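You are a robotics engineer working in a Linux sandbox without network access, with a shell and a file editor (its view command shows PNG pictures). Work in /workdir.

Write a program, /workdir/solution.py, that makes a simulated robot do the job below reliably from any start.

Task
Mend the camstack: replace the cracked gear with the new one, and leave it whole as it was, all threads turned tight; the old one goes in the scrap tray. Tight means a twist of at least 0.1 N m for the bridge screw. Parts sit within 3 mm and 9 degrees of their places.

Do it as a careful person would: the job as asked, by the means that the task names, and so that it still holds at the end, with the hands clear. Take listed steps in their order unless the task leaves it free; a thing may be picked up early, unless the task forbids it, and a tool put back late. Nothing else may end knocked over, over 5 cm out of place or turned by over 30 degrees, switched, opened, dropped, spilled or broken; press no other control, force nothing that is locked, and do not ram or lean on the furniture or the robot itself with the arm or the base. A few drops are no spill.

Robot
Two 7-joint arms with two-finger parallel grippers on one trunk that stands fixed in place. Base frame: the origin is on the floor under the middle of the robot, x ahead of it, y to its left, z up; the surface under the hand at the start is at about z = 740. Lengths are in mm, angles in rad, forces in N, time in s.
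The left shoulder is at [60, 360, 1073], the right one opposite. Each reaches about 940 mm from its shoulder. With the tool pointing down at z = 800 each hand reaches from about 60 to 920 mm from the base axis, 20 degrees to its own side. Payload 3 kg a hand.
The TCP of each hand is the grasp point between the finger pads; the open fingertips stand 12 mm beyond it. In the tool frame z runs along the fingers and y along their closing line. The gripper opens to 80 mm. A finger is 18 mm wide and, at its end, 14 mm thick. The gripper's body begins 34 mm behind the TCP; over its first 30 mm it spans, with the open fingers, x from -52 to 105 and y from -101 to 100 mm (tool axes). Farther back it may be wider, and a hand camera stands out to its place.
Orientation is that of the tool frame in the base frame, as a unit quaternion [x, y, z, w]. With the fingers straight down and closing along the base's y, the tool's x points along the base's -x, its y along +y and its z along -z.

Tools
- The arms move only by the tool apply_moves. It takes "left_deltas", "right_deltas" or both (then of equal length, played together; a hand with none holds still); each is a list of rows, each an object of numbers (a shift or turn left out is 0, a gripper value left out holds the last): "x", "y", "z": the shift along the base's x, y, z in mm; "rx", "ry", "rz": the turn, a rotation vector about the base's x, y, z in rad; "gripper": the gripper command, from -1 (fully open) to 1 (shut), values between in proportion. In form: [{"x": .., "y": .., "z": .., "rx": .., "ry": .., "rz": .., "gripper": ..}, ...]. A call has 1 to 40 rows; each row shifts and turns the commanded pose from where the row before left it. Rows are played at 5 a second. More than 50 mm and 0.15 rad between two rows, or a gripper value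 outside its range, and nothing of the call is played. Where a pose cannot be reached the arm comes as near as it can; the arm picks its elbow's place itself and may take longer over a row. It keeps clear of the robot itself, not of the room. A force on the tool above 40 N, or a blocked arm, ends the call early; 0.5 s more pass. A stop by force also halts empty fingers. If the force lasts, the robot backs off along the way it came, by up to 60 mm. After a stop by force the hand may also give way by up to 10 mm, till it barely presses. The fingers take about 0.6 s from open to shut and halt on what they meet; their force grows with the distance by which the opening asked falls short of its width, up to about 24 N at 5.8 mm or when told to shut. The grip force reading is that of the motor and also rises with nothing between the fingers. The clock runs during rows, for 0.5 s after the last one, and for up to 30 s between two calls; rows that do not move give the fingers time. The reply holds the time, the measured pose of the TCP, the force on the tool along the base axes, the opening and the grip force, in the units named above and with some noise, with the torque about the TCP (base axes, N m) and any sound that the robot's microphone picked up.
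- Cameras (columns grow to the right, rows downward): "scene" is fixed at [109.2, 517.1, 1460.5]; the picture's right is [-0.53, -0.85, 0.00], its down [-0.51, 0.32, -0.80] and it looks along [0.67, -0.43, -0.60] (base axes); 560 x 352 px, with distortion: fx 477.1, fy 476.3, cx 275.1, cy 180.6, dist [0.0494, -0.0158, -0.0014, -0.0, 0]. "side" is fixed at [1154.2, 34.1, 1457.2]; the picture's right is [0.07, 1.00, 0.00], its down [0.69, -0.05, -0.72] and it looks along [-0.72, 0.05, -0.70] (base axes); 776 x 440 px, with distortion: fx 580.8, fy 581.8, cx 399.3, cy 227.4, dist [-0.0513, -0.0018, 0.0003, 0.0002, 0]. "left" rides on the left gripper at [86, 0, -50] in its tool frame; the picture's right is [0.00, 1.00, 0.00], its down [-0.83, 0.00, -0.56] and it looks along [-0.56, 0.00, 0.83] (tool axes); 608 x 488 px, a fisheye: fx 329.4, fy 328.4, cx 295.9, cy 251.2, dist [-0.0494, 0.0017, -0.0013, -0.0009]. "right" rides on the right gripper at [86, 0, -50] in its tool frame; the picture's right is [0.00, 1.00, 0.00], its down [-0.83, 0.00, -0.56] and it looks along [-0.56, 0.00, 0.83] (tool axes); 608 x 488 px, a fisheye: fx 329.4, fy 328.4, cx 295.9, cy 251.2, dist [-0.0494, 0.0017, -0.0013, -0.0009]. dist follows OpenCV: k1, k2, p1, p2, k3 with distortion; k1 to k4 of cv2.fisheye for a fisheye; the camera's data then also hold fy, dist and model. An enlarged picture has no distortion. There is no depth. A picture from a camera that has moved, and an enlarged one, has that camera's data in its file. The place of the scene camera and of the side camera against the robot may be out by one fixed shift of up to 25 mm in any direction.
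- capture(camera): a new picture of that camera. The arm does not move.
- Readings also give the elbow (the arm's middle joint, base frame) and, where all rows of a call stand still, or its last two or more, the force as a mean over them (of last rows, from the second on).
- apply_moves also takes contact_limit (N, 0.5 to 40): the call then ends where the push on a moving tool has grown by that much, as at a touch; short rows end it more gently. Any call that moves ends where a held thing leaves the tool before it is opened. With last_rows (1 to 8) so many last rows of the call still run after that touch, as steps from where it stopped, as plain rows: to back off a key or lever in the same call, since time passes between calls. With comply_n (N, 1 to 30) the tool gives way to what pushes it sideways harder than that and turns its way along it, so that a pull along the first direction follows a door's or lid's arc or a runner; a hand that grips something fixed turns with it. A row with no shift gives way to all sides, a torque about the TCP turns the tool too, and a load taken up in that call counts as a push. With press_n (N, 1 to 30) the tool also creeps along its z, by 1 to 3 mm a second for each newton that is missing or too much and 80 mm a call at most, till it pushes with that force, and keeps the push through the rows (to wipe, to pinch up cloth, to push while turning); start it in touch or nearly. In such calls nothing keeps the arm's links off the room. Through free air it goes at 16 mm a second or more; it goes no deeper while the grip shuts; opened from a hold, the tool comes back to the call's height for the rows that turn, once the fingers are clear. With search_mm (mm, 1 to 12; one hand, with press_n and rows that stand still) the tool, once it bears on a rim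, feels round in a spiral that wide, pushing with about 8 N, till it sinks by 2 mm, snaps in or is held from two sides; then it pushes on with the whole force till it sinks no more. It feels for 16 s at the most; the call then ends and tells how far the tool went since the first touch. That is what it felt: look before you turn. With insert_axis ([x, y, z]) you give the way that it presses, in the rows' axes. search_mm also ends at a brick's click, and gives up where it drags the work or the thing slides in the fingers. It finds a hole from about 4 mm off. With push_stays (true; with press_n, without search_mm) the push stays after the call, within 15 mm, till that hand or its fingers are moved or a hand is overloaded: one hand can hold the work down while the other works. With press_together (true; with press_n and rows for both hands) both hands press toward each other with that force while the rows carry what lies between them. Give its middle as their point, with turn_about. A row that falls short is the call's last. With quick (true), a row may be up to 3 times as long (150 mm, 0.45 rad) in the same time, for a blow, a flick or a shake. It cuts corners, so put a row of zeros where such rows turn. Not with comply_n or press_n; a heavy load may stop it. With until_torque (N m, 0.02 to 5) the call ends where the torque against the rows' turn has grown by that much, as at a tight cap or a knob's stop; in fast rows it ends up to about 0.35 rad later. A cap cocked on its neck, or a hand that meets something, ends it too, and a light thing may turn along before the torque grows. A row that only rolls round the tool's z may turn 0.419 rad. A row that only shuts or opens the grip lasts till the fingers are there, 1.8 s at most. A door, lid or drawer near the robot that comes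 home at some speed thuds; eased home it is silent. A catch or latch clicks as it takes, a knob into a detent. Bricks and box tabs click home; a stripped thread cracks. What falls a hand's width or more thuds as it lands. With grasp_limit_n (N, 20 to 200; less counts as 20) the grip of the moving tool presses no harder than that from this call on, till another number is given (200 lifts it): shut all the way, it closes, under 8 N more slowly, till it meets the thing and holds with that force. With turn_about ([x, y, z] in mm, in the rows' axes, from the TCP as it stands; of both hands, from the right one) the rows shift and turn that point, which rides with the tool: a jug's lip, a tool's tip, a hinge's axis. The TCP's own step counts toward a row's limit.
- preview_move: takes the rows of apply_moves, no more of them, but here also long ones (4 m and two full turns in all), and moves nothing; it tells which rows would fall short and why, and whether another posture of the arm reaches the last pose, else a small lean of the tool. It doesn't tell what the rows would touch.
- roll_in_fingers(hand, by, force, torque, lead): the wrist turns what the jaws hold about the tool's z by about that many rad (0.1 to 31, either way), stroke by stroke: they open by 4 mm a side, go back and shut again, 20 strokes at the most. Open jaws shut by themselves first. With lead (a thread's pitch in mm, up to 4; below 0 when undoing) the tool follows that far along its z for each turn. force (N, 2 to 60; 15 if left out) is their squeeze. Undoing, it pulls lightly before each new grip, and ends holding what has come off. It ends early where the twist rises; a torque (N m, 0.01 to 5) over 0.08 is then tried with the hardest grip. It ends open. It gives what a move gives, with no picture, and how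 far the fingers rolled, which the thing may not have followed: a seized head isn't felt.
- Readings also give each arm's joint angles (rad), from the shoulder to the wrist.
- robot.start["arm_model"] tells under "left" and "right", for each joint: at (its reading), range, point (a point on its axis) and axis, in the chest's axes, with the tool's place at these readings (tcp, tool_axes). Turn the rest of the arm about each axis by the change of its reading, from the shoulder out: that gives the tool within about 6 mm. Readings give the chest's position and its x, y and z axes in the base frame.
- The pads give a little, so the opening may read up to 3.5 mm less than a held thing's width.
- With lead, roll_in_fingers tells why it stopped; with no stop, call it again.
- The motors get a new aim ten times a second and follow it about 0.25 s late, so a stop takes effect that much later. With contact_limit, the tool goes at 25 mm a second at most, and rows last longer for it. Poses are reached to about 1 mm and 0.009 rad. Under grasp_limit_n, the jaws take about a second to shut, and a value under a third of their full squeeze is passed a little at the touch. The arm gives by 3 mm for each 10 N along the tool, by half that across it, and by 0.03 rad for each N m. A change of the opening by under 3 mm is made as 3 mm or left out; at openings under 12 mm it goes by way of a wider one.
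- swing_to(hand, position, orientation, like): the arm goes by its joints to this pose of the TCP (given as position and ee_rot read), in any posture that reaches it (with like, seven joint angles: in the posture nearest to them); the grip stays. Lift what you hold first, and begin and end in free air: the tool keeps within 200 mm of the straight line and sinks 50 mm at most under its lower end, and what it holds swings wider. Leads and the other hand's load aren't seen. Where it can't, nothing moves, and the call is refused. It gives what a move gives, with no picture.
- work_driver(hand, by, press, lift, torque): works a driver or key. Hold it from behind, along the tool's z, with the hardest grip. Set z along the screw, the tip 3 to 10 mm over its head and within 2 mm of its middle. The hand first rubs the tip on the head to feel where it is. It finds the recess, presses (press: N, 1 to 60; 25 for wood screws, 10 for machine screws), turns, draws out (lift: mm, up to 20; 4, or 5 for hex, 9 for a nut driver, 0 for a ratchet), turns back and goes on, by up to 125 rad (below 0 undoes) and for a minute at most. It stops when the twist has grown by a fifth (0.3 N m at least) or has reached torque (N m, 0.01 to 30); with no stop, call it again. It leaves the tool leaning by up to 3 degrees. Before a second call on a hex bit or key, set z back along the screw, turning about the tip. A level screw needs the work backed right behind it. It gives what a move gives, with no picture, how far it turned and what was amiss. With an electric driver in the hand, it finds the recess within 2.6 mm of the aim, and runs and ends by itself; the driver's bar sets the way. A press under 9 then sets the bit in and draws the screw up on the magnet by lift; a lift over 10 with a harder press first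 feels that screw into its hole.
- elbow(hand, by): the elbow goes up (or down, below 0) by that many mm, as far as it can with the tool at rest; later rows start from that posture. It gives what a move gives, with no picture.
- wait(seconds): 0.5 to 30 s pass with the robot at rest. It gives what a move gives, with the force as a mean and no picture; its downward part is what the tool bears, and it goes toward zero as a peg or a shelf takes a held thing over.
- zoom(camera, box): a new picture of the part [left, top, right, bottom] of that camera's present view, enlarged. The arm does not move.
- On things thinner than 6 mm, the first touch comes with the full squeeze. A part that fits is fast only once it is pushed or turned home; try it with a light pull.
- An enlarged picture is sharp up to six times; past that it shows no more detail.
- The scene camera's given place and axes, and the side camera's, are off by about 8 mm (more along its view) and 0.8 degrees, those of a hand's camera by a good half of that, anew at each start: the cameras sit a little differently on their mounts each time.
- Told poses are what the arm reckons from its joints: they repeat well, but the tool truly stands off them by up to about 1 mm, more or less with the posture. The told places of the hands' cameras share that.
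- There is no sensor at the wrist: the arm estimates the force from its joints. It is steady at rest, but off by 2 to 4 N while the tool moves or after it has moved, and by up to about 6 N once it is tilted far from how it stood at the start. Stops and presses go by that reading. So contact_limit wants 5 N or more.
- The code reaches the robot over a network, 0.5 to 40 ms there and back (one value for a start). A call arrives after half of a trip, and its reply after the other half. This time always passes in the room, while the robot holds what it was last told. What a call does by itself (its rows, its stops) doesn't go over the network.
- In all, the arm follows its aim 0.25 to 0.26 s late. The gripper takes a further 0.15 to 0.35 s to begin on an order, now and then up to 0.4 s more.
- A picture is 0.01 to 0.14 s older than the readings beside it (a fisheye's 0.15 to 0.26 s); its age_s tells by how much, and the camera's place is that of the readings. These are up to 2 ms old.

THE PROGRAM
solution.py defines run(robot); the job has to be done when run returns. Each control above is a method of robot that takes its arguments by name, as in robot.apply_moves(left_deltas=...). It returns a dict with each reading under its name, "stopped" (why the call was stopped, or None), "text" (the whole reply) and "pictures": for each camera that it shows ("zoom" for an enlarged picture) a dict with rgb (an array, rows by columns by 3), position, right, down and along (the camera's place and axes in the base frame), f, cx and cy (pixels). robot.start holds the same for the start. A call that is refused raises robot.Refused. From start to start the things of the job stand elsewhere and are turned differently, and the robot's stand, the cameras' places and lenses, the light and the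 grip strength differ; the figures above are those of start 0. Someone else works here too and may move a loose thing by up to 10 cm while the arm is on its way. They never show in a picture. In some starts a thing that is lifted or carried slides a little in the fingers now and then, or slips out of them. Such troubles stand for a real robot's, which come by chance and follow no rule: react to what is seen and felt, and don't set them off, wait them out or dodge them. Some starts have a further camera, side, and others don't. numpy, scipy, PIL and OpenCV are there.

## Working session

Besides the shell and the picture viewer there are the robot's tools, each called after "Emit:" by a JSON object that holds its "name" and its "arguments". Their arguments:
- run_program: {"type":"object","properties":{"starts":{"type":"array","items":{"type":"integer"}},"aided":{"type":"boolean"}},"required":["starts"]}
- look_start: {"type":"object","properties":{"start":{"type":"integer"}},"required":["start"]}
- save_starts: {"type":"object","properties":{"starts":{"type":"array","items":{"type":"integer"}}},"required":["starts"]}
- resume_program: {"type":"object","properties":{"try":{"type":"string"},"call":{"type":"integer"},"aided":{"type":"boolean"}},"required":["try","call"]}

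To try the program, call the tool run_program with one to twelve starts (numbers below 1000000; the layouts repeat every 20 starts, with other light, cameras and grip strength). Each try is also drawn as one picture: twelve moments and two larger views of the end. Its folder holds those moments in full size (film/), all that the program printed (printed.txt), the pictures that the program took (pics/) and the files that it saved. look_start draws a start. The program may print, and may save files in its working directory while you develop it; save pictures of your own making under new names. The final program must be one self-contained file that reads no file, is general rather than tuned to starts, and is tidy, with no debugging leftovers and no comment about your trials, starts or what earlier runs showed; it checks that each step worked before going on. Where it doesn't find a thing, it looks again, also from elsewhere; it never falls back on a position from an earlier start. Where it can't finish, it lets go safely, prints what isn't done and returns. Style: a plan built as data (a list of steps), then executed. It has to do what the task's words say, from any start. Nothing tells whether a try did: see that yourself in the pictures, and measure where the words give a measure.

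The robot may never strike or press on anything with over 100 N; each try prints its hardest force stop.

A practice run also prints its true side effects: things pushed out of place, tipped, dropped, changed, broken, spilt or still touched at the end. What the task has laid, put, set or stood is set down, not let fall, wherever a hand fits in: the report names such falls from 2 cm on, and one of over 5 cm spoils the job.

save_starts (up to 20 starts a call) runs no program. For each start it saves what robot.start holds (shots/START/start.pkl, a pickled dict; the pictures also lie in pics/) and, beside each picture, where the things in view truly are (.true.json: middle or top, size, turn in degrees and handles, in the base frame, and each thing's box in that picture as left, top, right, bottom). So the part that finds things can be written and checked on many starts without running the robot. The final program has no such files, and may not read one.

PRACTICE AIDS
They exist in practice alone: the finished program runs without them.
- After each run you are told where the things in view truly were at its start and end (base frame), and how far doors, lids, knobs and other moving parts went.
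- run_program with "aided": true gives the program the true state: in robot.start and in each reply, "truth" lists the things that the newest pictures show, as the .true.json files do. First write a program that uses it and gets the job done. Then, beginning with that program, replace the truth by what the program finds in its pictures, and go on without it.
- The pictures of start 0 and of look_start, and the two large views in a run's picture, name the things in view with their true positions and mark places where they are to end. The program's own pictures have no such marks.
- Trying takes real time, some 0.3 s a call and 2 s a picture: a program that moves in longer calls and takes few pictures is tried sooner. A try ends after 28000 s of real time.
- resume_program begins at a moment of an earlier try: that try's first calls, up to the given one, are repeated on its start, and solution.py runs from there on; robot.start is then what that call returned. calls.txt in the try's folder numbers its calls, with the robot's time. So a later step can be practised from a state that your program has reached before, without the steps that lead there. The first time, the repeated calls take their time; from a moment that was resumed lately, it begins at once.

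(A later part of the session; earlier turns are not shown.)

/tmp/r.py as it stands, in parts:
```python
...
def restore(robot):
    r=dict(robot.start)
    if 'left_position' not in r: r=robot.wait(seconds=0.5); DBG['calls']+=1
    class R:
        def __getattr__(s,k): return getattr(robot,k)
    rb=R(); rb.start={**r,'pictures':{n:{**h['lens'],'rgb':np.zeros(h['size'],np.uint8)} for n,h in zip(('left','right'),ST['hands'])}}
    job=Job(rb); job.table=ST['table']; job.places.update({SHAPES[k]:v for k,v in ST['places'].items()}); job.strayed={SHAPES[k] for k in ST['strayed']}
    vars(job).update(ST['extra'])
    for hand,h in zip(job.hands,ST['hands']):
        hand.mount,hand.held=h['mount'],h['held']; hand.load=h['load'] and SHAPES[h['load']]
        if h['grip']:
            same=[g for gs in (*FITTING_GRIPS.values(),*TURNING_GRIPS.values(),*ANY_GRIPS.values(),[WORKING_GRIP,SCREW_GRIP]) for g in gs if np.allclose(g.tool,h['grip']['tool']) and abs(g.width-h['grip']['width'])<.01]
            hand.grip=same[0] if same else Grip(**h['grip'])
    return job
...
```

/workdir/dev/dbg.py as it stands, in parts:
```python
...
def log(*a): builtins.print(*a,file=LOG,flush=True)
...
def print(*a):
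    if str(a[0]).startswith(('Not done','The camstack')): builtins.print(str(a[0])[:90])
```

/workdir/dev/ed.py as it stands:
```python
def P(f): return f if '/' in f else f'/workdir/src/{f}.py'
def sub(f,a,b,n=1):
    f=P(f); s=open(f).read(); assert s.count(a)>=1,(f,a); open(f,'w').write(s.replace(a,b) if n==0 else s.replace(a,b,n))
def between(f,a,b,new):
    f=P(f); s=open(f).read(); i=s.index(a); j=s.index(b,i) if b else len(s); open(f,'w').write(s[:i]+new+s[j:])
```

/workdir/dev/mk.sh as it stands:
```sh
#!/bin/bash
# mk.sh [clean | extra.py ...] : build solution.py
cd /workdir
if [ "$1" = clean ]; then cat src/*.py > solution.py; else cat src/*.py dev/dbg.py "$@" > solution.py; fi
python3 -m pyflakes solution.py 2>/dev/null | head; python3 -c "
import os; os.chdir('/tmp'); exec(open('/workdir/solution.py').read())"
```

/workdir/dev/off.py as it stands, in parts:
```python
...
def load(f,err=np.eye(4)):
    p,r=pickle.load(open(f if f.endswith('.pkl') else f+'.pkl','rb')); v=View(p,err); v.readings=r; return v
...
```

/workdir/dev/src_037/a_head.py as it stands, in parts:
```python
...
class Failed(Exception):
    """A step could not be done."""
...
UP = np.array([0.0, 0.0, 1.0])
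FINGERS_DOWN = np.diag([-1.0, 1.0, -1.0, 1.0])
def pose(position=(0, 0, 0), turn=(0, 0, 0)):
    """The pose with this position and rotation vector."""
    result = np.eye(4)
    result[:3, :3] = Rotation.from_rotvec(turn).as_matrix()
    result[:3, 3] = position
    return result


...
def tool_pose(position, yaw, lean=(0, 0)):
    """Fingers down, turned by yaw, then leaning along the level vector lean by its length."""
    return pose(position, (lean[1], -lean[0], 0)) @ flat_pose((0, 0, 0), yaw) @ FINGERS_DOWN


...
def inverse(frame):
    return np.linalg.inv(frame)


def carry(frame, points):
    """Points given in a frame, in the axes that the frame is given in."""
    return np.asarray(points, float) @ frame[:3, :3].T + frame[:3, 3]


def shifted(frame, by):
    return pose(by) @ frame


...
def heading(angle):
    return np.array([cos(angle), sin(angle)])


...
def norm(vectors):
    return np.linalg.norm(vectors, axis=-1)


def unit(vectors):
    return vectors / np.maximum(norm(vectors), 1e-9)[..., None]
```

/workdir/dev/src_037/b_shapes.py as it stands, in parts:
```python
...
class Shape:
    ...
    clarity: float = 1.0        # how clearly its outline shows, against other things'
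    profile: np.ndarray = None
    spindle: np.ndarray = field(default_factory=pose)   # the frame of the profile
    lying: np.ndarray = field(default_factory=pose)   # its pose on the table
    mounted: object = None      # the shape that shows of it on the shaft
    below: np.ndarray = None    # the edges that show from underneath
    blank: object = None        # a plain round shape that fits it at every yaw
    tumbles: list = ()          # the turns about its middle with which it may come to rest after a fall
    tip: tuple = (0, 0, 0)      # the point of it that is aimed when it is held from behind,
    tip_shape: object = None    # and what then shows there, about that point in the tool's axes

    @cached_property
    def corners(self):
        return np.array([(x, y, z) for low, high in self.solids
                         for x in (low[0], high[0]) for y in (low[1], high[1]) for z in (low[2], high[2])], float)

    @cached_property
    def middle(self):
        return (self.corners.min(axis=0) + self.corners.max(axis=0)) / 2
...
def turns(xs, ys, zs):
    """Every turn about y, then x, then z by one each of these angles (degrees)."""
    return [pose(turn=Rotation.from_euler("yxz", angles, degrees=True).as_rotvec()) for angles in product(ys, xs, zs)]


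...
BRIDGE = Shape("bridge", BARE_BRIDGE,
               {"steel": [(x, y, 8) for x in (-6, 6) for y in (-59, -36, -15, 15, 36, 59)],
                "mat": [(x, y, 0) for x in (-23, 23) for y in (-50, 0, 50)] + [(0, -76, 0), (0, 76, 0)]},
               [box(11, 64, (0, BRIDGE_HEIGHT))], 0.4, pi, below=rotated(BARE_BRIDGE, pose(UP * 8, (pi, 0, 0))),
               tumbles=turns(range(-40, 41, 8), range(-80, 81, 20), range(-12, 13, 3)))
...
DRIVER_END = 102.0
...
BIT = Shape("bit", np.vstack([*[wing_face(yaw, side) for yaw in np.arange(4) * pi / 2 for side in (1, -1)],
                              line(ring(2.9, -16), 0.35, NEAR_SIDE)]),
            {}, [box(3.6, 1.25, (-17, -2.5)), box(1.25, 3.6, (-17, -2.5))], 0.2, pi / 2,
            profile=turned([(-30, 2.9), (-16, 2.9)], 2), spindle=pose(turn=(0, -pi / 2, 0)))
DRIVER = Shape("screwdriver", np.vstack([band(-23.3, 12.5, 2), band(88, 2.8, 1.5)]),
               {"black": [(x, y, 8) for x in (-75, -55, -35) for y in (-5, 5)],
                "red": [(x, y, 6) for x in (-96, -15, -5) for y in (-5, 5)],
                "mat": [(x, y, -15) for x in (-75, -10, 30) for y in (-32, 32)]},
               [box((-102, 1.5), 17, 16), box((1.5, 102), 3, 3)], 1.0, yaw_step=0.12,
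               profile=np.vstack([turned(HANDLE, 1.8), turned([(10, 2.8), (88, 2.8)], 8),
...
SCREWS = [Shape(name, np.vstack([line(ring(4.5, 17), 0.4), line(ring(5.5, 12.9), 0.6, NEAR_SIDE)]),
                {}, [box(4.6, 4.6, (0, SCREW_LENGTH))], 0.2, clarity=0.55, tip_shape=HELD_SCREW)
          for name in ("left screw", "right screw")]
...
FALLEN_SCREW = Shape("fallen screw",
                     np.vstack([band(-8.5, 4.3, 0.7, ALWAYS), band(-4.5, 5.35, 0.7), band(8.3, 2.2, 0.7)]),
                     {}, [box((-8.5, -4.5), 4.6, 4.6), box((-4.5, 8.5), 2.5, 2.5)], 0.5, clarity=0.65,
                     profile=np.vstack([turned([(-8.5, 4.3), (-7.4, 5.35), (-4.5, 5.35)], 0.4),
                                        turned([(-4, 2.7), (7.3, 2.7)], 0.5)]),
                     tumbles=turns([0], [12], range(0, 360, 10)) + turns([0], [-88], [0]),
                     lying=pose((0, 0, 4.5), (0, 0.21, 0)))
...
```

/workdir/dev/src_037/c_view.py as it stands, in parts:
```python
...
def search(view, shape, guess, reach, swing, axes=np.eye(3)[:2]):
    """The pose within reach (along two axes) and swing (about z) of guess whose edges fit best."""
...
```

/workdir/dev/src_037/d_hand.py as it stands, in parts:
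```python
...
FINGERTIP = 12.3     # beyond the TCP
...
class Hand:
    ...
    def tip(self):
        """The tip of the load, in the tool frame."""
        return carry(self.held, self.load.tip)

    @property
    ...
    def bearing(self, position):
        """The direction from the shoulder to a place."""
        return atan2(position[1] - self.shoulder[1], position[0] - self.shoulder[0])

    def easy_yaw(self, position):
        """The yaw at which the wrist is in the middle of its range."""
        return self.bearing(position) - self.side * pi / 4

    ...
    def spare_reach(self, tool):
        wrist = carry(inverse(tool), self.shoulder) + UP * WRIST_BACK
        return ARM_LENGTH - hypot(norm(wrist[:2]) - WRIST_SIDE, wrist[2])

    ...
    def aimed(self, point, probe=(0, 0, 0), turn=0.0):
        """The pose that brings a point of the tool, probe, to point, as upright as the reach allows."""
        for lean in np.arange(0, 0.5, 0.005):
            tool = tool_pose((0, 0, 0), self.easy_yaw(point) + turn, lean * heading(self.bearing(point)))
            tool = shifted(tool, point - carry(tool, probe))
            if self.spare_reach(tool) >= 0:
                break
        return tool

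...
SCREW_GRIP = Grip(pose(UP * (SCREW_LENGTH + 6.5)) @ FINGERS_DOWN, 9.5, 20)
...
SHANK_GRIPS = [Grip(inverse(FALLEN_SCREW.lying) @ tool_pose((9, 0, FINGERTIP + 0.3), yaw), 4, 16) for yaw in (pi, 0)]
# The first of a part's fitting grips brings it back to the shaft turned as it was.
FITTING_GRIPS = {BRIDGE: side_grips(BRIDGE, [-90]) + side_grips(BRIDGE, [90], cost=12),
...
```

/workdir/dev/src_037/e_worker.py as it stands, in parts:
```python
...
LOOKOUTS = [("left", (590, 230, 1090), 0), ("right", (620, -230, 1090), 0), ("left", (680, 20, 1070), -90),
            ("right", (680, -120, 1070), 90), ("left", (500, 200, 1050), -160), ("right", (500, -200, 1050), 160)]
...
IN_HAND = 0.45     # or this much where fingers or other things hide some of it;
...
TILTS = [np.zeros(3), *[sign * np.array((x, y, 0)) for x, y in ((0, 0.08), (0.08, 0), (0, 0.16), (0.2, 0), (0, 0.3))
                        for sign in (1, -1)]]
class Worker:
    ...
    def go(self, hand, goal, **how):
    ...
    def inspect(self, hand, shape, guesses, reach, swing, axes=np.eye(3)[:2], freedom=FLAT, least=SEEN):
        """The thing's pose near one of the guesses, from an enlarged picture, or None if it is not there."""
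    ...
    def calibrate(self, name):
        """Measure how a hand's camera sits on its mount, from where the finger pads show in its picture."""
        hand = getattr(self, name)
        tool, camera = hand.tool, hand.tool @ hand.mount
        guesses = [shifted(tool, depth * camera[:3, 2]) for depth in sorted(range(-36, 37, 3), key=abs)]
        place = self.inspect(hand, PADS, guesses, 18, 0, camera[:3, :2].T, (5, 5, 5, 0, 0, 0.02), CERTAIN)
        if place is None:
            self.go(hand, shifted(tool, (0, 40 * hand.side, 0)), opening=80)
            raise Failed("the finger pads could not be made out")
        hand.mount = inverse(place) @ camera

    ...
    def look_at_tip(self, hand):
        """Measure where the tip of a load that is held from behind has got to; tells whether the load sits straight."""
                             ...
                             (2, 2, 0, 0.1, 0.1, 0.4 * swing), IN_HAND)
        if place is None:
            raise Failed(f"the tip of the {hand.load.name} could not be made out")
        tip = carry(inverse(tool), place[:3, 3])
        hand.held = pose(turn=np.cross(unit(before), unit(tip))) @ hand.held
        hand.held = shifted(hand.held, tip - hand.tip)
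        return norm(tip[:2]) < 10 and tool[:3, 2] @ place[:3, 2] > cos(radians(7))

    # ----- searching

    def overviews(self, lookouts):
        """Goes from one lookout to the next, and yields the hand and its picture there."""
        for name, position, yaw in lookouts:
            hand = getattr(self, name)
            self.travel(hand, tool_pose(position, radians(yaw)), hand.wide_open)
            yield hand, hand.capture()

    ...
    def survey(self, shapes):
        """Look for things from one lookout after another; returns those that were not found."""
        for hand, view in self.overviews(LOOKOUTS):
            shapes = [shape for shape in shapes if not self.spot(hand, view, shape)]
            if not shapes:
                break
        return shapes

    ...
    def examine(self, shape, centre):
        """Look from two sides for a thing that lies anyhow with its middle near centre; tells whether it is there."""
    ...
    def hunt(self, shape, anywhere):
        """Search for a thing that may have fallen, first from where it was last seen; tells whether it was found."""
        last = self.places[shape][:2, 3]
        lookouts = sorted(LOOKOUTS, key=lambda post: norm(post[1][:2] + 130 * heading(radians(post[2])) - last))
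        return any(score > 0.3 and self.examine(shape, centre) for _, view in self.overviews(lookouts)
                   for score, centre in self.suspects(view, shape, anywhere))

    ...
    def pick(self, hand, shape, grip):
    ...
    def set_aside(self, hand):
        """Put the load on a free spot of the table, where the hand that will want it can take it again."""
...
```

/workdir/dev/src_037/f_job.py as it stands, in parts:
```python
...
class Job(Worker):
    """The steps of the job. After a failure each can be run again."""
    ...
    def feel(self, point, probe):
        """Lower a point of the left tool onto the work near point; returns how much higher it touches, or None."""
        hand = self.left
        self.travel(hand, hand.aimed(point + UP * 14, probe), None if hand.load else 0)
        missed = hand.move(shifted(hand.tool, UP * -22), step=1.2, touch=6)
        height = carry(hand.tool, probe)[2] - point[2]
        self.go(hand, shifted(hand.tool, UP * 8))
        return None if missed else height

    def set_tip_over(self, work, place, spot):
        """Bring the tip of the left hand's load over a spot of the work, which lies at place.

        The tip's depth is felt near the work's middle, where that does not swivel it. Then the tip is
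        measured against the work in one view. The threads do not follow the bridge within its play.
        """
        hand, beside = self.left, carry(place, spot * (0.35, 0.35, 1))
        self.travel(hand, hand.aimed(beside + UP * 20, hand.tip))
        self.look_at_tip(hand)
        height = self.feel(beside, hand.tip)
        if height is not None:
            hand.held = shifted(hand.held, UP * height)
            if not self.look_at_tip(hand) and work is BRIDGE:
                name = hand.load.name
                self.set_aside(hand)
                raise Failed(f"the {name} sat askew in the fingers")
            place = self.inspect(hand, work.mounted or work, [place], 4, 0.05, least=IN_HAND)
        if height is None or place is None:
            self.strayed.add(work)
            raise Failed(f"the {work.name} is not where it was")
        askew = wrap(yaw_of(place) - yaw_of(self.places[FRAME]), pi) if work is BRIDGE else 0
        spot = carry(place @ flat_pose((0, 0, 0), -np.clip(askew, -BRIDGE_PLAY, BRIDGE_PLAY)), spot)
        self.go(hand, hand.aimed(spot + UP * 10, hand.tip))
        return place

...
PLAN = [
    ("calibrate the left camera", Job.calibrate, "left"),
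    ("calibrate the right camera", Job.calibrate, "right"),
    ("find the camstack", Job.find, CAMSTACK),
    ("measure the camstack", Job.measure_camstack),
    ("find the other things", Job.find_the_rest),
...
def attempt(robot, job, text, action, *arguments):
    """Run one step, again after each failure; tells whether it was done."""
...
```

```bash
cd /workdir; grep -h 'inspect bit' runs/03[67]_*/log.txt | awk '{print $5,$6}' | sort | uniq -c | sort -k2 | head -8; cat > /tmp/t3.py <<'E'
import pickle,glob,re,numpy as np
from scipy.spatial.transform import Rotation
R=[]
for d in sorted(glob.glob('/workdir/runs/037_*')):
    for l in open(d+'/log.txt'):
        m=re.search(r'v(\d+) l inspect bit (\S+) (OK|NO)',l)
        if m:
            v=pickle.load(open(f'{d}/v{m[1]}.pkl','rb')); i=pickle.load(open(f'{d}/i{m[1]}.pkl','rb'))
            L=np.linalg.inv(v['tool'])@i['place']; R.append((np.degrees(np.arccos(L[2,2])),np.hypot(*L[:2,3]),float(m[2])))
R=np.array(R); print(len(R),np.sort(R[:,0])[-8:].round(1),np.sort(R[:,1])[-8:].round(1),np.sort(R[:,2])[:8])
E
python3 /tmp/t3.py; grep -v ' mv ' runs/037_start81/log.txt | grep -A24 'step 28' | cut -c1-200; grep -n 'tip\b\|FINGERTIPS\|aimed(' src/*.py | grep -v '#\|"""' | cut -c1-170
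```

```text
      1 0.40 NO
      1 0.47 OK
      2 0.48 OK
      2 0.49 OK
      1 0.52 OK
      1 0.54 OK
      1 0.59 OK
      1 0.60 OK
115 [1.7 1.7 1.8 1.8 1.8 1.9 1.9 2.6] [5.5 5.6 5.6 5.6 5.7 5.7 5.7 5.9] [0.64 0.67 0.7  0.7  0.71 0.71 0.72 0.73]
== step 28 put the cracked gear in the scrap tray t 1503.7 call 509
    v106 l inspect scrap tray 0.82 OK (681.1 -320.0 740.2 y16.7) moved [ 1.1 -5.   0. ] [ 0.   0.  -0.2] 
   pick right cracked gear (540.8 19.7 759.7 y90.1 l0.0)
    v107 r inspect cracked gear 0.81 OK (539.8 21.1 740.2 y0.2) moved [-0.9  1.4  0. ] [0.  0.  0.1] 
   picked w 50.2
    v108 r inspect cracked gear 0.67 OK g0/15(0.67) (680.2 -318.7 783.3 y-28.1) moved [-1.  -0.4 -0.5] [0.4 0.2 0.1]  in tool [ 0.3  0.3 20.5]
    v109 r inspect cracked gear 0.81 OK (680.9 -319.0 744.2 y-28.1) moved [-0.3  1.   0. ] [0.  0.  0.2] 
    v111 l inspect scrap tray 0.80 OK (670.1 -285.8 740.2 y16.9) moved [-9.9 24.2  0. ] [0.  0.  0.2] 
!! FAILED put the cracked gear in the scrap tray : the cracked gear does not lie in the tray t 1549.6
    v113 l inspect scrap tray 0.84 OK (681.8 -321.0 740.2 y16.7) moved [ 1.8 -6.   0. ] [ 0.   0.  -0.2] 
== step 29 check that the screws are down t 1551.3 call 538
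    feel -0.5
    feel -0.3
== step 30 move the hands clear t 1568.0 call 547
src/b_shapes.py:277:               lying=pose((0, 0, 13.5), (0, 0.07, 0)), tip=(DRIVER_END, 0, 0), tip_shape=BIT)
src/d_hand.py:51:    def tip(self):
src/d_hand.py:53:        return carry(self.held, self.load.tip)
src/d_hand.py:99:    def aimed(self, point, probe=(0, 0, 0), turn=0.0):
src/e_worker.py:192:    def look_at_tip(self, hand):
src/e_worker.py:194:        tool, before = hand.tool, hand.tip
src/e_worker.py:200:            raise Failed(f"the tip of the {hand.load.name} could not be made out")
src/e_worker.py:201:        tip = carry(inverse(tool), place[:3, 3])
src/e_worker.py:202:        hand.held = pose(turn=np.cross(unit(before), unit(tip))) @ hand.held
src/e_worker.py:203:        hand.held = shifted(hand.held, tip - hand.tip)
src/e_worker.py:204:        return norm(tip[:2]) < 10 and tool[:3, 2] @ place[:3, 2] > cos(radians(7))
src/e_worker.py:252:            tools = [hand.aimed(point + (-back, 0, 120), turn=turn) for turn in (-0.9, 0.9)]
src/f_job.py:13:FINGERTIPS = (0, 0, FINGERTIP)
src/f_job.py:36:        self.travel(hand, hand.aimed(point + UP * 14, probe), None if hand.load else 0)
src/f_job.py:45:        The tip's depth is felt near the work's middle, where that does not swivel it. Then the tip is
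src/f_job.py:49:        self.travel(hand, hand.aimed(beside + UP * 20, hand.tip))
src/f_job.py:50:        self.look_at_tip(hand)
src/f_job.py:51:        height = self.feel(beside, hand.tip)
src/f_job.py:54:            if not self.look_at_tip(hand) and work is BRIDGE:
src/f_job.py:64:        self.go(hand, hand.aimed(spot + UP * 10, hand.tip))
src/f_job.py:84:        height = self.feel(carry(guess, (0, SCREW_YS[0] / 2, BRIDGE_TOP)), FINGERTIPS)
src/f_job.py:92:            self.go(hand, hand.aimed(point, turn=wrap(yaw_of(guess) - pi / 2 - hand.easy_yaw(point))), opening=80)
src/f_job.py:176:        tool = left.aimed(point, turn=wrap(across - left.easy_yaw(point), pi))
src/f_job.py:202:        self.look_at_tip(left)
src/f_job.py:238:        height = self.feel(self.hole(screw) + UP * HEAD_HEIGHT, FINGERTIPS)
src/f_job.py:246:        tool = hand.aimed(self.hole(screw) + UP * np.clip(height - 1, 0.9, 3.4), FINGERTIPS)
src/f_job.py:273:        tip = carry(self.places[work], HOLES[screw][work] - UP * HOLE_DEPTHS[work])
src/f_job.py:274:        return flat_pose(tip, self.left.easy_yaw(tip))
src/f_job.py:283:            self.travel(hand, hand.aimed(self.places[BLOCK][:3, 3] + UP * HOVER))
```

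```bash
cd /workdir && python3 - <<'E'
exec(open('dev/ed.py').read())
# tip as a pose
sub('b_shapes','''    tip: tuple = (0, 0, 0)      # the point of it that is aimed when it is held from behind,
    tip_shape: object = None    # and what then shows there, about that point in the tool's axes
''','''    tip_shape: object = None    # what shows about its tip, in the tool's axes, when it is held from behind
''')
sub('b_shapes','lying=pose((0, 0, 13.5), (0, 0.07, 0)), tip=(DRIVER_END, 0, 0), tip_shape=BIT)','lying=pose((0, 0, 13.5), (0, 0.07, 0)), tip_shape=BIT)')
sub('b_shapes','tumbles=turns([0], [12], range(0, 360, 10)) + turns([0], [-88], [0]),','tumbles=turns([0], [12], range(0, 360, 10)) + turns([0], [-88, 88], [0]),')
sub('d_hand','''        """The tip of the load, in the tool frame."""
        return carry(self.held, self.load.tip)
''','''        """The pose of the load's tip in the tool frame; its z axis is the one to be aimed."""
        return pose(carry(self.held, (DRIVER_END, 0, 0))) if self.load is DRIVER else self.held @ FINGERS_DOWN
''')
between('d_hand','    def aimed(','            if self.spare_reach(tool) >= 0:','''    def aimed(self, point, probe=pose(), turn=0.0):
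        """The pose that brings probe, a pose in the tool frame, to point, as upright as the reach allows."""
        for lean in np.arange(0, 0.5, 0.005):
            tool = tool_pose(point, self.easy_yaw(point) + turn, lean * heading(self.bearing(point))) @ inverse(probe)
''')
sub('d_hand','''# The first of a part's fitting grips''','''# From here a screw that is held by its head topples over into its lying pose.
TOPPLING_GRIP = replace(SCREW_GRIP, tool=inverse(FALLEN_SCREW.lying) @ tool_pose((-5, 0, 21), pi, (0.6, 0)))
# The first of a part's fitting grips''')
between('e_worker','    def look_at_tip(','    # ----- searching','''    def look_at_tip(self, hand):
        """Measure the tip of a load that is held from behind; tells whether it was seen to sit straight enough."""
        tool, before = hand.tool, hand.tip[:3, 3]
        guesses = [tool @ pose(turn=tilt) @ pose(before) for tilt in TILTS if norm(tilt) * before[2] < 30]
        swing = pi / 4 if hand.load is DRIVER else 0
        place = self.inspect(hand, hand.load.tip_shape, guesses, 8, swing, tool[:3, :2].T,
                             (2, 2, 0, 0.1, 0.1, 0.4 * swing), IN_HAND)
        if place is None:
            return False
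        axis, tip = (inverse(tool) @ place)[:3, 2:].T
        if hand.load is DRIVER:
            hand.held = pose(turn=np.cross(unit(before), unit(tip))) @ hand.held
            hand.held = shifted(hand.held, tip - hand.tip[:3, 3])
        else:
            hand.held = pose(tip, (-axis[1], 0, 0)) @ FINGERS_DOWN
        return norm(tip[:2]) < 10 and axis[2] > cos(radians(7))

''')
between('e_worker','    def overviews(','            hand = getattr(self, name)','''    def overviews(self, shape):
        """Goes from lookout to lookout, starting near a thing's last place, and yields the hand and its picture."""
        lookouts = LOOKOUTS
        if shape in self.places:
            last = self.places[shape][:2, 3]
            lookouts = sorted(LOOKOUTS, key=lambda post: norm(post[1][:2] + 130 * heading(radians(post[2])) - last))
        for name, position, yaw in lookouts:
''')
sub('e_worker','for hand, view in self.overviews(LOOKOUTS):','for hand, view in self.overviews(shapes[0]):')
sub('e_worker','''        """Search for a thing that may have fallen, first from where it was last seen; tells whether it was found."""
        last = self.places[shape][:2, 3]
        lookouts = sorted(LOOKOUTS, key=lambda post: norm(post[1][:2] + 130 * heading(radians(post[2])) - last))
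        return any(score > 0.3 and self.examine(shape, centre) for _, view in self.overviews(lookouts)
''','''        """Search for a thing that may have fallen; tells whether it was found."""
        return any(score > 0.3 and self.examine(shape, centre) for _, view in self.overviews(shape)
''')
sub('f_job','FINGERTIPS = (0, 0, FINGERTIP)','FINGERTIPS = pose(UP * FINGERTIP)')
sub('f_job','''        """Lower a point of the left tool onto the work near point; returns how much higher it touches, or None."""''','''        """Lower the left hand's probe onto the work near point; returns how much higher it touches, or None."""''')
sub('f_job','height = carry(hand.tool, probe)[2] - point[2]','height = (hand.tool @ probe)[2, 3] - point[2]')
sub('f_job','''    def set_tip_over(''','''    def check_tip(self):
        """Measure the tip of the left hand's load. One that sits askew is laid down, to be taken anew."""
        hand, name = self.left, self.left.load.name
        if not self.look_at_tip(hand):
            if hand.load in SCREWS:
                hand.load, hand.grip, hand.held = FALLEN_SCREW, TOPPLING_GRIP, inverse(TOPPLING_GRIP.tool)
            self.set_aside(hand)
            raise Failed(f"the {name} sat askew in the fingers")

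    def set_tip_over(''')
sub('f_job','''        self.look_at_tip(hand)
        height = self.feel(beside, hand.tip)''','''        self.check_tip()
        height = self.feel(beside, hand.tip)''')
sub('f_job','''            if not self.look_at_tip(hand) and work is BRIDGE:
                name = hand.load.name
                self.set_aside(hand)
                raise Failed(f"the {name} sat askew in the fingers")
''','''            self.check_tip()
''')
E
sed -n '/def set_aside(self, hand)/,/def empty_hands/p' src/e_worker.py | head -30; cat src/*.py | awk 'length>120'
```

```text
    def set_aside(self, hand):
        """Put the load on a free spot of the table, where the hand that will want it can take it again."""
        shape, place = hand.load, hand.tool @ hand.held
        resting, yaw = shape.lying, yaw_of(place)
        if shape is DRIVER:
            user, grips, near, yaw = self.right, SHAFT_GRIPS, RIGHT_SIDE, pi / 2
        elif shape is FALLEN_SCREW:
            user, grips, near = self.right, SHANK_GRIPS[:1], BOTH_REACH
        elif self.is_upside_down(shape):
            user, grips, near, resting = self.right, TURNING_GRIPS[shape], BOTH_REACH, shape.flip
        elif shape is OLD_GEAR:
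            user, grips, near = self.right, FITTING_GRIPS[shape], BOTH_REACH
        else:
            user, grips = self.left, FITTING_GRIPS[shape]
            near = LEFT_SIDE if hand is user else BOTH_REACH
        spots = grid(*WORK_AREA, self.table)[26::4, ::4].reshape(-1, 3)
        spots = spots[np.argsort(norm(spots[:, :2] - near))]
        for room, spot, turn in product((36, 18), spots, (0, 0.4, 0.8, -0.8, 1.6, -1.6)):
            target = flat_pose(spot, yaw + hand.side * turn) @ resting
            tool = target @ inverse(hand.held)
            if hand.reaches(tool) and hand.wrist_bend(tool) > LEAST_BEND \
                    and self.clearance(carry(target, shape.footprint)) > room \
                    and self.merit(hand, tool, hand.grip.opening) is not None \
                    and any(self.merit(user, target @ grip.tool, grip.opening + 8) is not None
                            for grip in grips if not grip.cost):
                return self.put(hand, target)
        raise Failed(f"there is no room for the {shape.name}")

    def empty_hands(self):
```

```bash
cd /workdir && cat > /tmp/body.py <<'E'
def body(robot,job):
    if job.left.width<12:
        job.left.load,job.left.grip,job.left.held=SCREWS[0],SCREW_GRIP,inverse(SCREW_GRIP.tool); job.places.pop(SCREWS[0])
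    for step in PLAN[21:22]:
        if not attempt(robot,job,*step): break
    if job.left.readings['time_s']<1000:
        for k in range(3):
            log('== again',k); job.pick(job.left,SCREWS[0],SCREW_GRIP); job.go(job.left,shifted(job.left.tool,UP*25),step=6)
            job.left.load,job.left.grip,job.left.held=FALLEN_SCREW,TOPPLING_GRIP,inverse(TOPPLING_GRIP.tool)
            attempt(robot,job,'topple',Job.empty_hands)
            if not attempt(robot,job,*PLAN[21]): break
E
python3 dev/res.py 037_start83 21 /tmp/body.py > /tmp/r.py; dev/mk.sh /tmp/r.py; sed -i 's/\[WORKING_GRIP,SCREW_GRIP\]/[WORKING_GRIP,SCREW_GRIP,TOPPLING_GRIP]/' dev/res.py; grep -n '^40[5-7]\|^ *40[5-7]' runs/037_start83/calls.txt | cut -c1-200
```

```text
405:405 940.6 s apply_moves
406:406 942.5 s apply_moves
407:407 943.4 s apply_moves
resume 037_start83 call 387
```

Emit:
{"name": "resume_program", "arguments": {"try": "037_start83", "call": 406}}

```text
start 83: the program ran to its end; ended at 1061 s after 74 calls; force stops 0; side effects: none; picture: runs/038_start83/film.png
truly, at the start (base frame, mm): new gear middle [747.0, -124.0, 747.0], turned 112.0 degrees; red zigzag cam middle [680.0, 50.0, 783.0], turned -90.0 degrees; yellow scallop cam middle [680.0, 50.0, 794.0], turned -90.0 degrees; green blind hem cam middle [680.0, 50.0, 805.0], turned -90.0 degrees; blue wave cam middle [680.0, 50.0, 816.0], turned -90.0 degrees; bearing bridge middle [680.0, 50.0, 827.0], turned -90.0 degrees; bridge screw middle [680.0, 102.0, 826.0], turned -90.0 degrees; bridge screw middle [680.0, -2.0, 826.0], turned -90.0 degrees; cracked gear middle [680.0, 50.0, 771.0], turned -90.0 degrees; scrap top [554.0, -123.0, 744.0], turned 49.0 degrees; scrap tray middle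 [554.0, -123.0, 754.0], turned 49.0 degrees; cross screwdriver middle [718.0, -297.0, 755.0], turned 65.0 degrees; screw block middle [670.0, 370.0, 745.0], turned 0.0 degrees; leaflet middle [908.0, 162.0, 873.0], turned -86.0 degrees
truly, at the end (base frame, mm): new gear middle [680.0, 50.0, 771.0], turned 90.0 degrees; red zigzag cam middle [680.0, 50.0, 784.0], turned -90.0 degrees; yellow scallop cam middle [680.0, 50.0, 795.0], turned -90.0 degrees; green blind hem cam middle [680.0, 50.0, 806.0], turned -90.0 degrees; blue wave cam middle [680.0, 50.0, 817.0], turned -90.0 degrees; bearing bridge middle [680.0, 50.0, 827.0], turned -88.0 degrees; bridge screw middle [680.0, 102.0, 831.0], turned -175.0 degrees; bridge screw middle [651.0, 370.0, 751.0], turned 87.0 degrees; cracked gear middle [541.0, 19.0, 747.0], turned -90.0 degrees; scrap top [554.0, -123.0, 744.0], turned 49.0 degrees; leaflet middle [908.0, 162.0, 873.0], turned -86.0 degrees; scrap tray middle [554.0, -123.0, 754.0], turned 49.0 degrees; screw block middle [672.0, 370.0, 745.0], turned 0.0 degrees; cross screwdriver middle [620.0, -278.0, 755.0], turned 65.0 degrees
```

Emit:
{"name": "resume_program", "arguments": {"try": "037_start83", "call": 387}}

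```text
start 83: the program ran to its end; ended at 1200 s after 173 calls; force stops 0; side effects: none; picture: runs/039_start83/film.png
truly, at the start (base frame, mm): new gear middle [747.0, -124.0, 747.0], turned 112.0 degrees; red zigzag cam middle [680.0, 50.0, 783.0], turned -90.0 degrees; yellow scallop cam middle [680.0, 50.0, 794.0], turned -90.0 degrees; green blind hem cam middle [680.0, 50.0, 805.0], turned -90.0 degrees; blue wave cam middle [680.0, 50.0, 816.0], turned -90.0 degrees; bearing bridge middle [680.0, 50.0, 827.0], turned -90.0 degrees; bridge screw middle [680.0, 102.0, 826.0], turned -90.0 degrees; bridge screw middle [680.0, -2.0, 826.0], turned -90.0 degrees; cracked gear middle [680.0, 50.0, 771.0], turned -90.0 degrees; scrap top [554.0, -123.0, 744.0], turned 49.0 degrees; scrap tray middle [554.0, -123.0, 754.0], turned 49.0 degrees; cross screwdriver middle [718.0, -297.0, 755.0], turned 65.0 degrees; screw block middle [670.0, 370.0, 745.0], turned 0.0 degrees; leaflet middle [908.0, 162.0, 873.0], turned -86.0 degrees
truly, at the end (base frame, mm): new gear middle [680.0, 50.0, 771.0], turned 90.0 degrees; red zigzag cam middle [680.0, 50.0, 784.0], turned -90.0 degrees; yellow scallop cam middle [680.0, 50.0, 795.0], turned -90.0 degrees; green blind hem cam middle [680.0, 50.0, 806.0], turned -90.0 degrees; blue wave cam middle [680.0, 50.0, 817.0], turned -90.0 degrees; bearing bridge middle [680.0, 50.0, 827.0], turned -90.0 degrees; bridge screw middle [680.0, 102.0, 831.0], turned -87.0 degrees; bridge screw middle [651.0, 370.0, 751.0], turned 87.0 degrees; cracked gear middle [541.0, 19.0, 747.0], turned -90.0 degrees; scrap top [554.0, -123.0, 744.0], turned 49.0 degrees; leaflet middle [908.0, 162.0, 873.0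], turned -86.0 degrees; scrap tray middle [554.0, -123.0, 754.0], turned 49.0 degrees; screw block middle [672.0, 370.0, 745.0], turned 0.0 degrees; cross screwdriver middle [620.0, -278.0, 755.0], turned 65.0 degrees
```

```bash
cd /workdir; grep -v ' mv ' runs/038_start83/log.txt | cut -c1-200; echo; grep -v ' mv ' runs/039_start83/log.txt | cut -c1-170 | head -70; grep -A3 'inspect bridge' runs/039_start83/log.txt | grep ' mv ' | cut -c1-160
```

```text
== step 21 put in the left screw t 942.5 call 387
    v001 l inspect held screw 0.38 NO g10/11(0.23) (679.5 62.9 851.6 y109.5) moved [-1.2 -5.7  1.2] [-18.2  -6.5  -0. ]  in tool [-5.  -3.  22.3]
  > set_aside left
    v002 l inspect fallen screw 0.83 OK (500.8 84.1 743.8 y84.8) moved [ 0.8  4.1 -0.1] [ 1.9  3.9 20.2] 
!! FAILED put in the left screw : the left screw sat askew in the fingers t 959.1
  > move_aside fallen screw
   pick right fallen screw (501.6 93.1 752.0 y84.8 l0.0)
    v003 r inspect fallen screw 0.99 OK (499.3 84.0 743.9 y88.0) moved [-1.4 -0.1  0. ] [0.1 0.6 3. ] 
   picked w 3.2
  > set_aside right
    v004 r inspect fallen screw 0.66 OK (496.8 82.2 743.9 y76.4) moved [-3.2  2.2 -0. ] [ 1.   2.1 10.9] 
!! FAILED put in the left screw : the fallen screw cannot be taken as it has to be t 983.8
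  > move_aside fallen screw
   pick right fallen screw (499.0 90.9 752.0 y76.4 l0.0)
    v005 r inspect fallen screw 0.64 OK (496.7 81.9 743.8 y74.1) moved [-0.1 -0.2 -0.2] [-0.1 -0.5 -2.2] 
   picked w 3.2
  > set_aside right
    v006 r inspect fallen screw 0.73 OK (498.0 80.6 743.8 y60.7) moved [-2.   0.6 -0.1] [1.2 1.5 9.1] 
   pick right fallen screw (502.4 88.5 752.0 y-119.3 l0.0)
    v007 r inspect fallen screw 0.97 OK (500.7 78.1 744.0 y51.5) moved [ 2.7 -2.6  0.1] [-0.9 -1.6 -8.8] 
   picked w 3.2
  > hand_over right left screw  
    v008 l inspect held screw 0.64 OK g0/11(0.64) (679.5 69.5 850.8 y110.0) moved [-0.3  1.3  0. ] [-0.2 -0.5  0. ]  in tool [ 1.3  0.2 23.5]
    feel 1.59
    v009 l inspect held screw 0.75 OK (681.2 66.5 838.4 y109.4) moved [ 0.5 -1.5  0. ] [1.3 0.3 0. ]  in tool [-0.3  0.1 25.1]
    v010 l inspect bridge 0.74 OK (680.5 50.5 822.4 y2.3) moved [0.2 0.3 0. ] [0.  0.  1.9] 
    feel 4.6

== step 21 put in the left screw t 915.1 call 387
   pick left left screw (690.8 370.2 765.4 y-45.1 l0.0)
    v001 l inspect left screw 1.28 OK (691.7 370.5 741.9 y-51.2) moved [0.9 0.2 0. ] [ 0.   0.  -6.1] 
   picked w 9.5
    v002 l inspect held screw 0.83 OK (681.5 68.6 850.2 y109.6) moved [ 0.8  0.1 -0. ] [ 0.6 -0.1 -0. ]  in tool [ 0.2  0.1 23.7]
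    feel -0.4
    v003 l inspect held screw 0.75 OK (680.2 69.3 838.7 y110.1) moved [-0.1  0.5  0. ] [ 0.4 -0.1 -0. ]  in tool [ 0.7  0.2 23.3]
    v004 l inspect bridge 0.78 OK (680.2 50.3 822.4 y0.3) moved [-0.   0.1  0. ] [ 0.   0.  -0.1] 
    feel 4.5
== again 0
   pick left left screw (680.0 102.3 845.9 y-67.6 l0.0)
    v005 l inspect left screw 1.27 OK (679.8 102.9 822.4 y-80.1) moved [-0.2  0.6  0. ] [  0.    0.  -12.6] 
   picked w 9.5
== step -1 topple t 955.9 call 416
  > set_aside left
    v006 l inspect fallen screw 0.65 OK (500.5 83.9 743.9 y132.2) moved [ 0.5  3.9 -0. ] [-1.   1.6  9.1] 
== step 21 put in the left screw t 966.9 call 424
   pick right fallen screw (494.5 90.5 752.0 y-47.8 l0.0)
    v007 r inspect fallen screw 1.02 OK (499.8 83.2 743.9 y129.0) moved [-0.7 -0.7 -0. ] [ 0.4 -0.5 -3.1] 
   picked w 3.1
  > hand_over right left screw  
    v008 l inspect held screw 0.81 OK (680.8 67.7 850.4 y109.6) moved [ 0.3 -0.5 -0. ] [1.8 0.6 0. ]  in tool [-0.6  0.1 23.5]
    feel 0.2
    v009 l inspect held screw 0.77 OK (679.9 68.0 838.1 y110.1) moved [ 0.1 -0.3  0. ] [ 1.9  0.7 -0. ]  in tool [-0.9  0.1 23.7]
    v010 l inspect bridge 0.77 OK (680.1 50.0 822.4 y-0.0) moved [-0.1 -0.2  0. ] [ 0.   0.  -0.3] 
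    feel 4.3
== again 1
   pick left left screw (680.1 102.0 845.9 y-67.6 l0.0)
    v011 l inspect left screw 1.25 OK (680.0 102.5 822.4 y-76.0) moved [-0.1  0.5  0. ] [ 0.   0.  -8.4] 
   picked w 9.5
== step -1 topple t 1033.0 call 462
  > set_aside left
    v012 l inspect fallen screw 0.89 OK (502.8 81.1 743.9 y62.9) moved [2.8 1.1 0. ] [0.5 0.8 4.4] 
== step 21 put in the left screw t 1045.1 call 470
   pick right fallen screw (506.9 89.1 752.0 y-117.1 l0.0)
    v013 r inspect fallen screw 0.95 OK (503.6 80.7 744.0 y61.3) moved [ 0.8 -0.4  0.1] [-0.1 -0.3 -1.5] 
   picked w 3.2
  > hand_over right left screw  
    v014 l inspect held screw 0.67 OK g0/11(0.67) (679.8 68.9 850.7 y109.7) moved [-0.4  1.3  0. ] [-0.3 -0.5 -0. ]  in tool [ 1.4  0.1 23.5]
    feel 1.99
    v015 l inspect held screw 0.74 OK (681.1 66.4 837.6 y110.2) moved [ 0.6 -1.9  0. ] [ 1.8  0.6 -0. ]  in tool [-0.6  0.1 25.5]
    v016 l inspect bridge 0.81 OK (680.3 50.1 822.4 y-0.0) moved [0.2 0.1 0. ] [ 0.  0. -0.] 
!! FAILED put in the left screw : the left screw does not go into the bridge t 1102.2
    v017 l inspect held screw 0.81 OK (680.6 68.2 850.7 y110.0) moved [ 0.3 -0.2 -0. ] [ 0.4 -0.4  0. ]  in tool [-0.9  0.2 25.5]
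    feel 0.11
    v018 l inspect held screw 0.77 OK (680.6 68.2 838.0 y109.5) moved [ 0.  -0.2 -0. ] [ 0.6 -0.1 -0. ]  in tool [-1.   0.2 25.6]
    v019 l inspect bridge 0.79 OK (680.5 49.9 822.4 y-0.0) moved [ 0.2 -0.2  0. ] [0. 0. 0.] 
    feel 4.5
== again 2
   pick left left screw (680.5 101.9 845.9 y-67.6 l0.0)
    v020 l inspect left screw 1.27 OK (680.1 102.6 822.4 y-59.0) moved [-0.4  0.6  0. ] [0.  0.  8.5] 
   picked w 9.5
== step -1 topple t 1130.5 call 520
  > set_aside left
    v021 l inspect fallen screw 0.87 OK (495.7 82.5 743.9 y118.8) moved [-4.3  2.5 -0. ] [ 0.2 -0.4 -2. ] 
== step 21 put in the left screw t 1141.0 call 528
   pick right fallen screw (491.4 90.4 752.0 y-61.2 l0.0)
    v022 r inspect fallen screw 1.08 OK (495.8 83.1 744.0 y117.1) moved [0.1 0.6 0.1] [ 0.2 -0.3 -1.6] 
   picked w 3.2
  > hand_over right left screw  
    v023 l inspect held screw 0.79 OK (681.6 66.8 850.0 y110.0) moved [ 0.3 -0.7 -0. ] [0.7 0.4 0. ]  in tool [-0.7  0.1 23.5]
    feel -0.1
    v024 l inspect held screw 0.72 OK g0/2(0.72) (679.8 67.9 838.0 y109.5) moved [-0.   0.1 -0. ] [ 0.8  0.3 -0. ]  in tool [-0.6  0.1 23.4]
    v025 l inspect bridge 0.82 OK (680.1 50.1 822.4 y-0.0) moved [-0.4  0.2  0. ] [0. 0. 0.] 
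    feel 4.4
      #404 l mv (680.3 101.6 863.7 y-67.6 l0.2) err [ 0.3 -0.2 -0.8] 0.2 w 9.5 F [0.2, 0.8, 0.4] q [ 0.3  0.6  0.1  1.7 -0.1  0.8 -0.7] 
      #405 l mv (680.6 101.4 840.9 y-67.6 l0.3) err [-0.7  0.3  4.4] 0.0 w 9.5 F [0.6, 0.4, 0.7] q [ 0.3  0.7  0.1  1.7 -0.1  0.8 -0.7] touch
      #407 l mv (680.0 102.1 935.3 y-67.6 l0.3) err [ 0.2 -1.   0.3] 0.0 w 16.7 F [0.8, 0.6, -0.7] q [ 0.3  0.5  0.2  1.7 -0.1  0.9 -0.7] 
      #450 l mv (679.5 102.8 864.1 y-67.6 l0.0) err [0.4 0.7 0.1] 0.3 w 9.5 F [-0.2, 1.5, -0.9] q [ 0.4  0.6  0.   1.7 -0.   0.8 -0.8] 
      #451 l mv (679.9 103.5 842.2 y-67.6 l0.2) err [-0.4 -0.5  3.5] 0.0 w 9.5 F [1.8, -0.3, 0.0] q [ 0.4  0.7  0.   1.7 -0.   0.8 -0.8] touch
      #453 l mv (679.3 102.7 935.7 y-67.6 l0.2) err [-0.3 -0.1 -0.3] 0.0 w 16.7 F [-0.1, 1.2, -0.1] q [ 0.3  0.5  0.1  1.7 -0.   0.9 -0.8] 
      #496 l mv (679.9 102.7 865.9 y-67.6 l0.1) err [-0.6 -0.4  1.1] 0.1 w 9.4 F [1.4, 0.2, -0.6] q [ 0.5  0.6 -0.1  1.7  0.1  0.8 -0.8] 
      #497 l mv (679.3 102.3 845.0 y-67.7 l0.1) err [0.2 0.8 2.4] 0.1 w 9.4 F [0.4, 0.4, 1.0] q [ 0.5  0.7 -0.1  1.7  0.1  0.8 -0.9] touch
      #498 l mv (679.5 103.1 879.0 y-67.7 l0.2) err [-0.4 -0.3  0.1] 0.0 w 9.4 F [1.3, 0.1, -0.6] q [ 0.5  0.6 -0.1  1.7  0.1  0.8 -0.8] 
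      #508 l mv (679.9 102.9 866.0 y-67.6 l0.3) err [-0.1  0.2  0.3] 0.7 w 9.4 F [-1.0, 2.1, 0.4] q [ 0.5  0.6 -0.1  1.7  0.1  0.8 -0.8] 
      #509 l mv (679.8 103.1 844.3 y-67.6 l0.9) err [-0.4 -0.3  3. ] 0.1 w 9.5 F [0.1, -1.0, -0.3] q [ 0.5  0.7 -0.1  1.7  0.1  0.8 -0.9] touch
      #511 l mv (679.9 103.8 937.3 y-67.6 l0.7) err [ 0.5 -0.1  0.6] 0.0 w 16.7 F [0.9, 0.8, 0.5] q [ 0.5  0.5 -0.1  1.7  0.1  0.9 -0.8] 
      #554 l mv (679.6 102.7 863.8 y-67.6 l0.0) err [0.5 1.1 0.2] 0.4 w 9.4 F [0.5, 1.3, 0.1] q [ 0.6  0.6 -0.2  1.7  0.1  0.8 -0.9] 
      #555 l mv (680.1 103.8 842.0 y-67.2 l0.1) err [-0.9 -0.7  3.4] 0.2 w 9.4 F [1.0, 0.1, 0.7] q [ 0.5  0.7 -0.2  1.7  0.2  0.8 -0.9] touch
      #557 l mv (679.3 103.2 935.4 y-67.3 l0.1) err [0.3 0.2 0.2] 0.0 w 16.3 F [0.5, -0.7, -0.2] q [ 0.5  0.5 -0.2  1.7  0.1  0.9 -0.8] 
```

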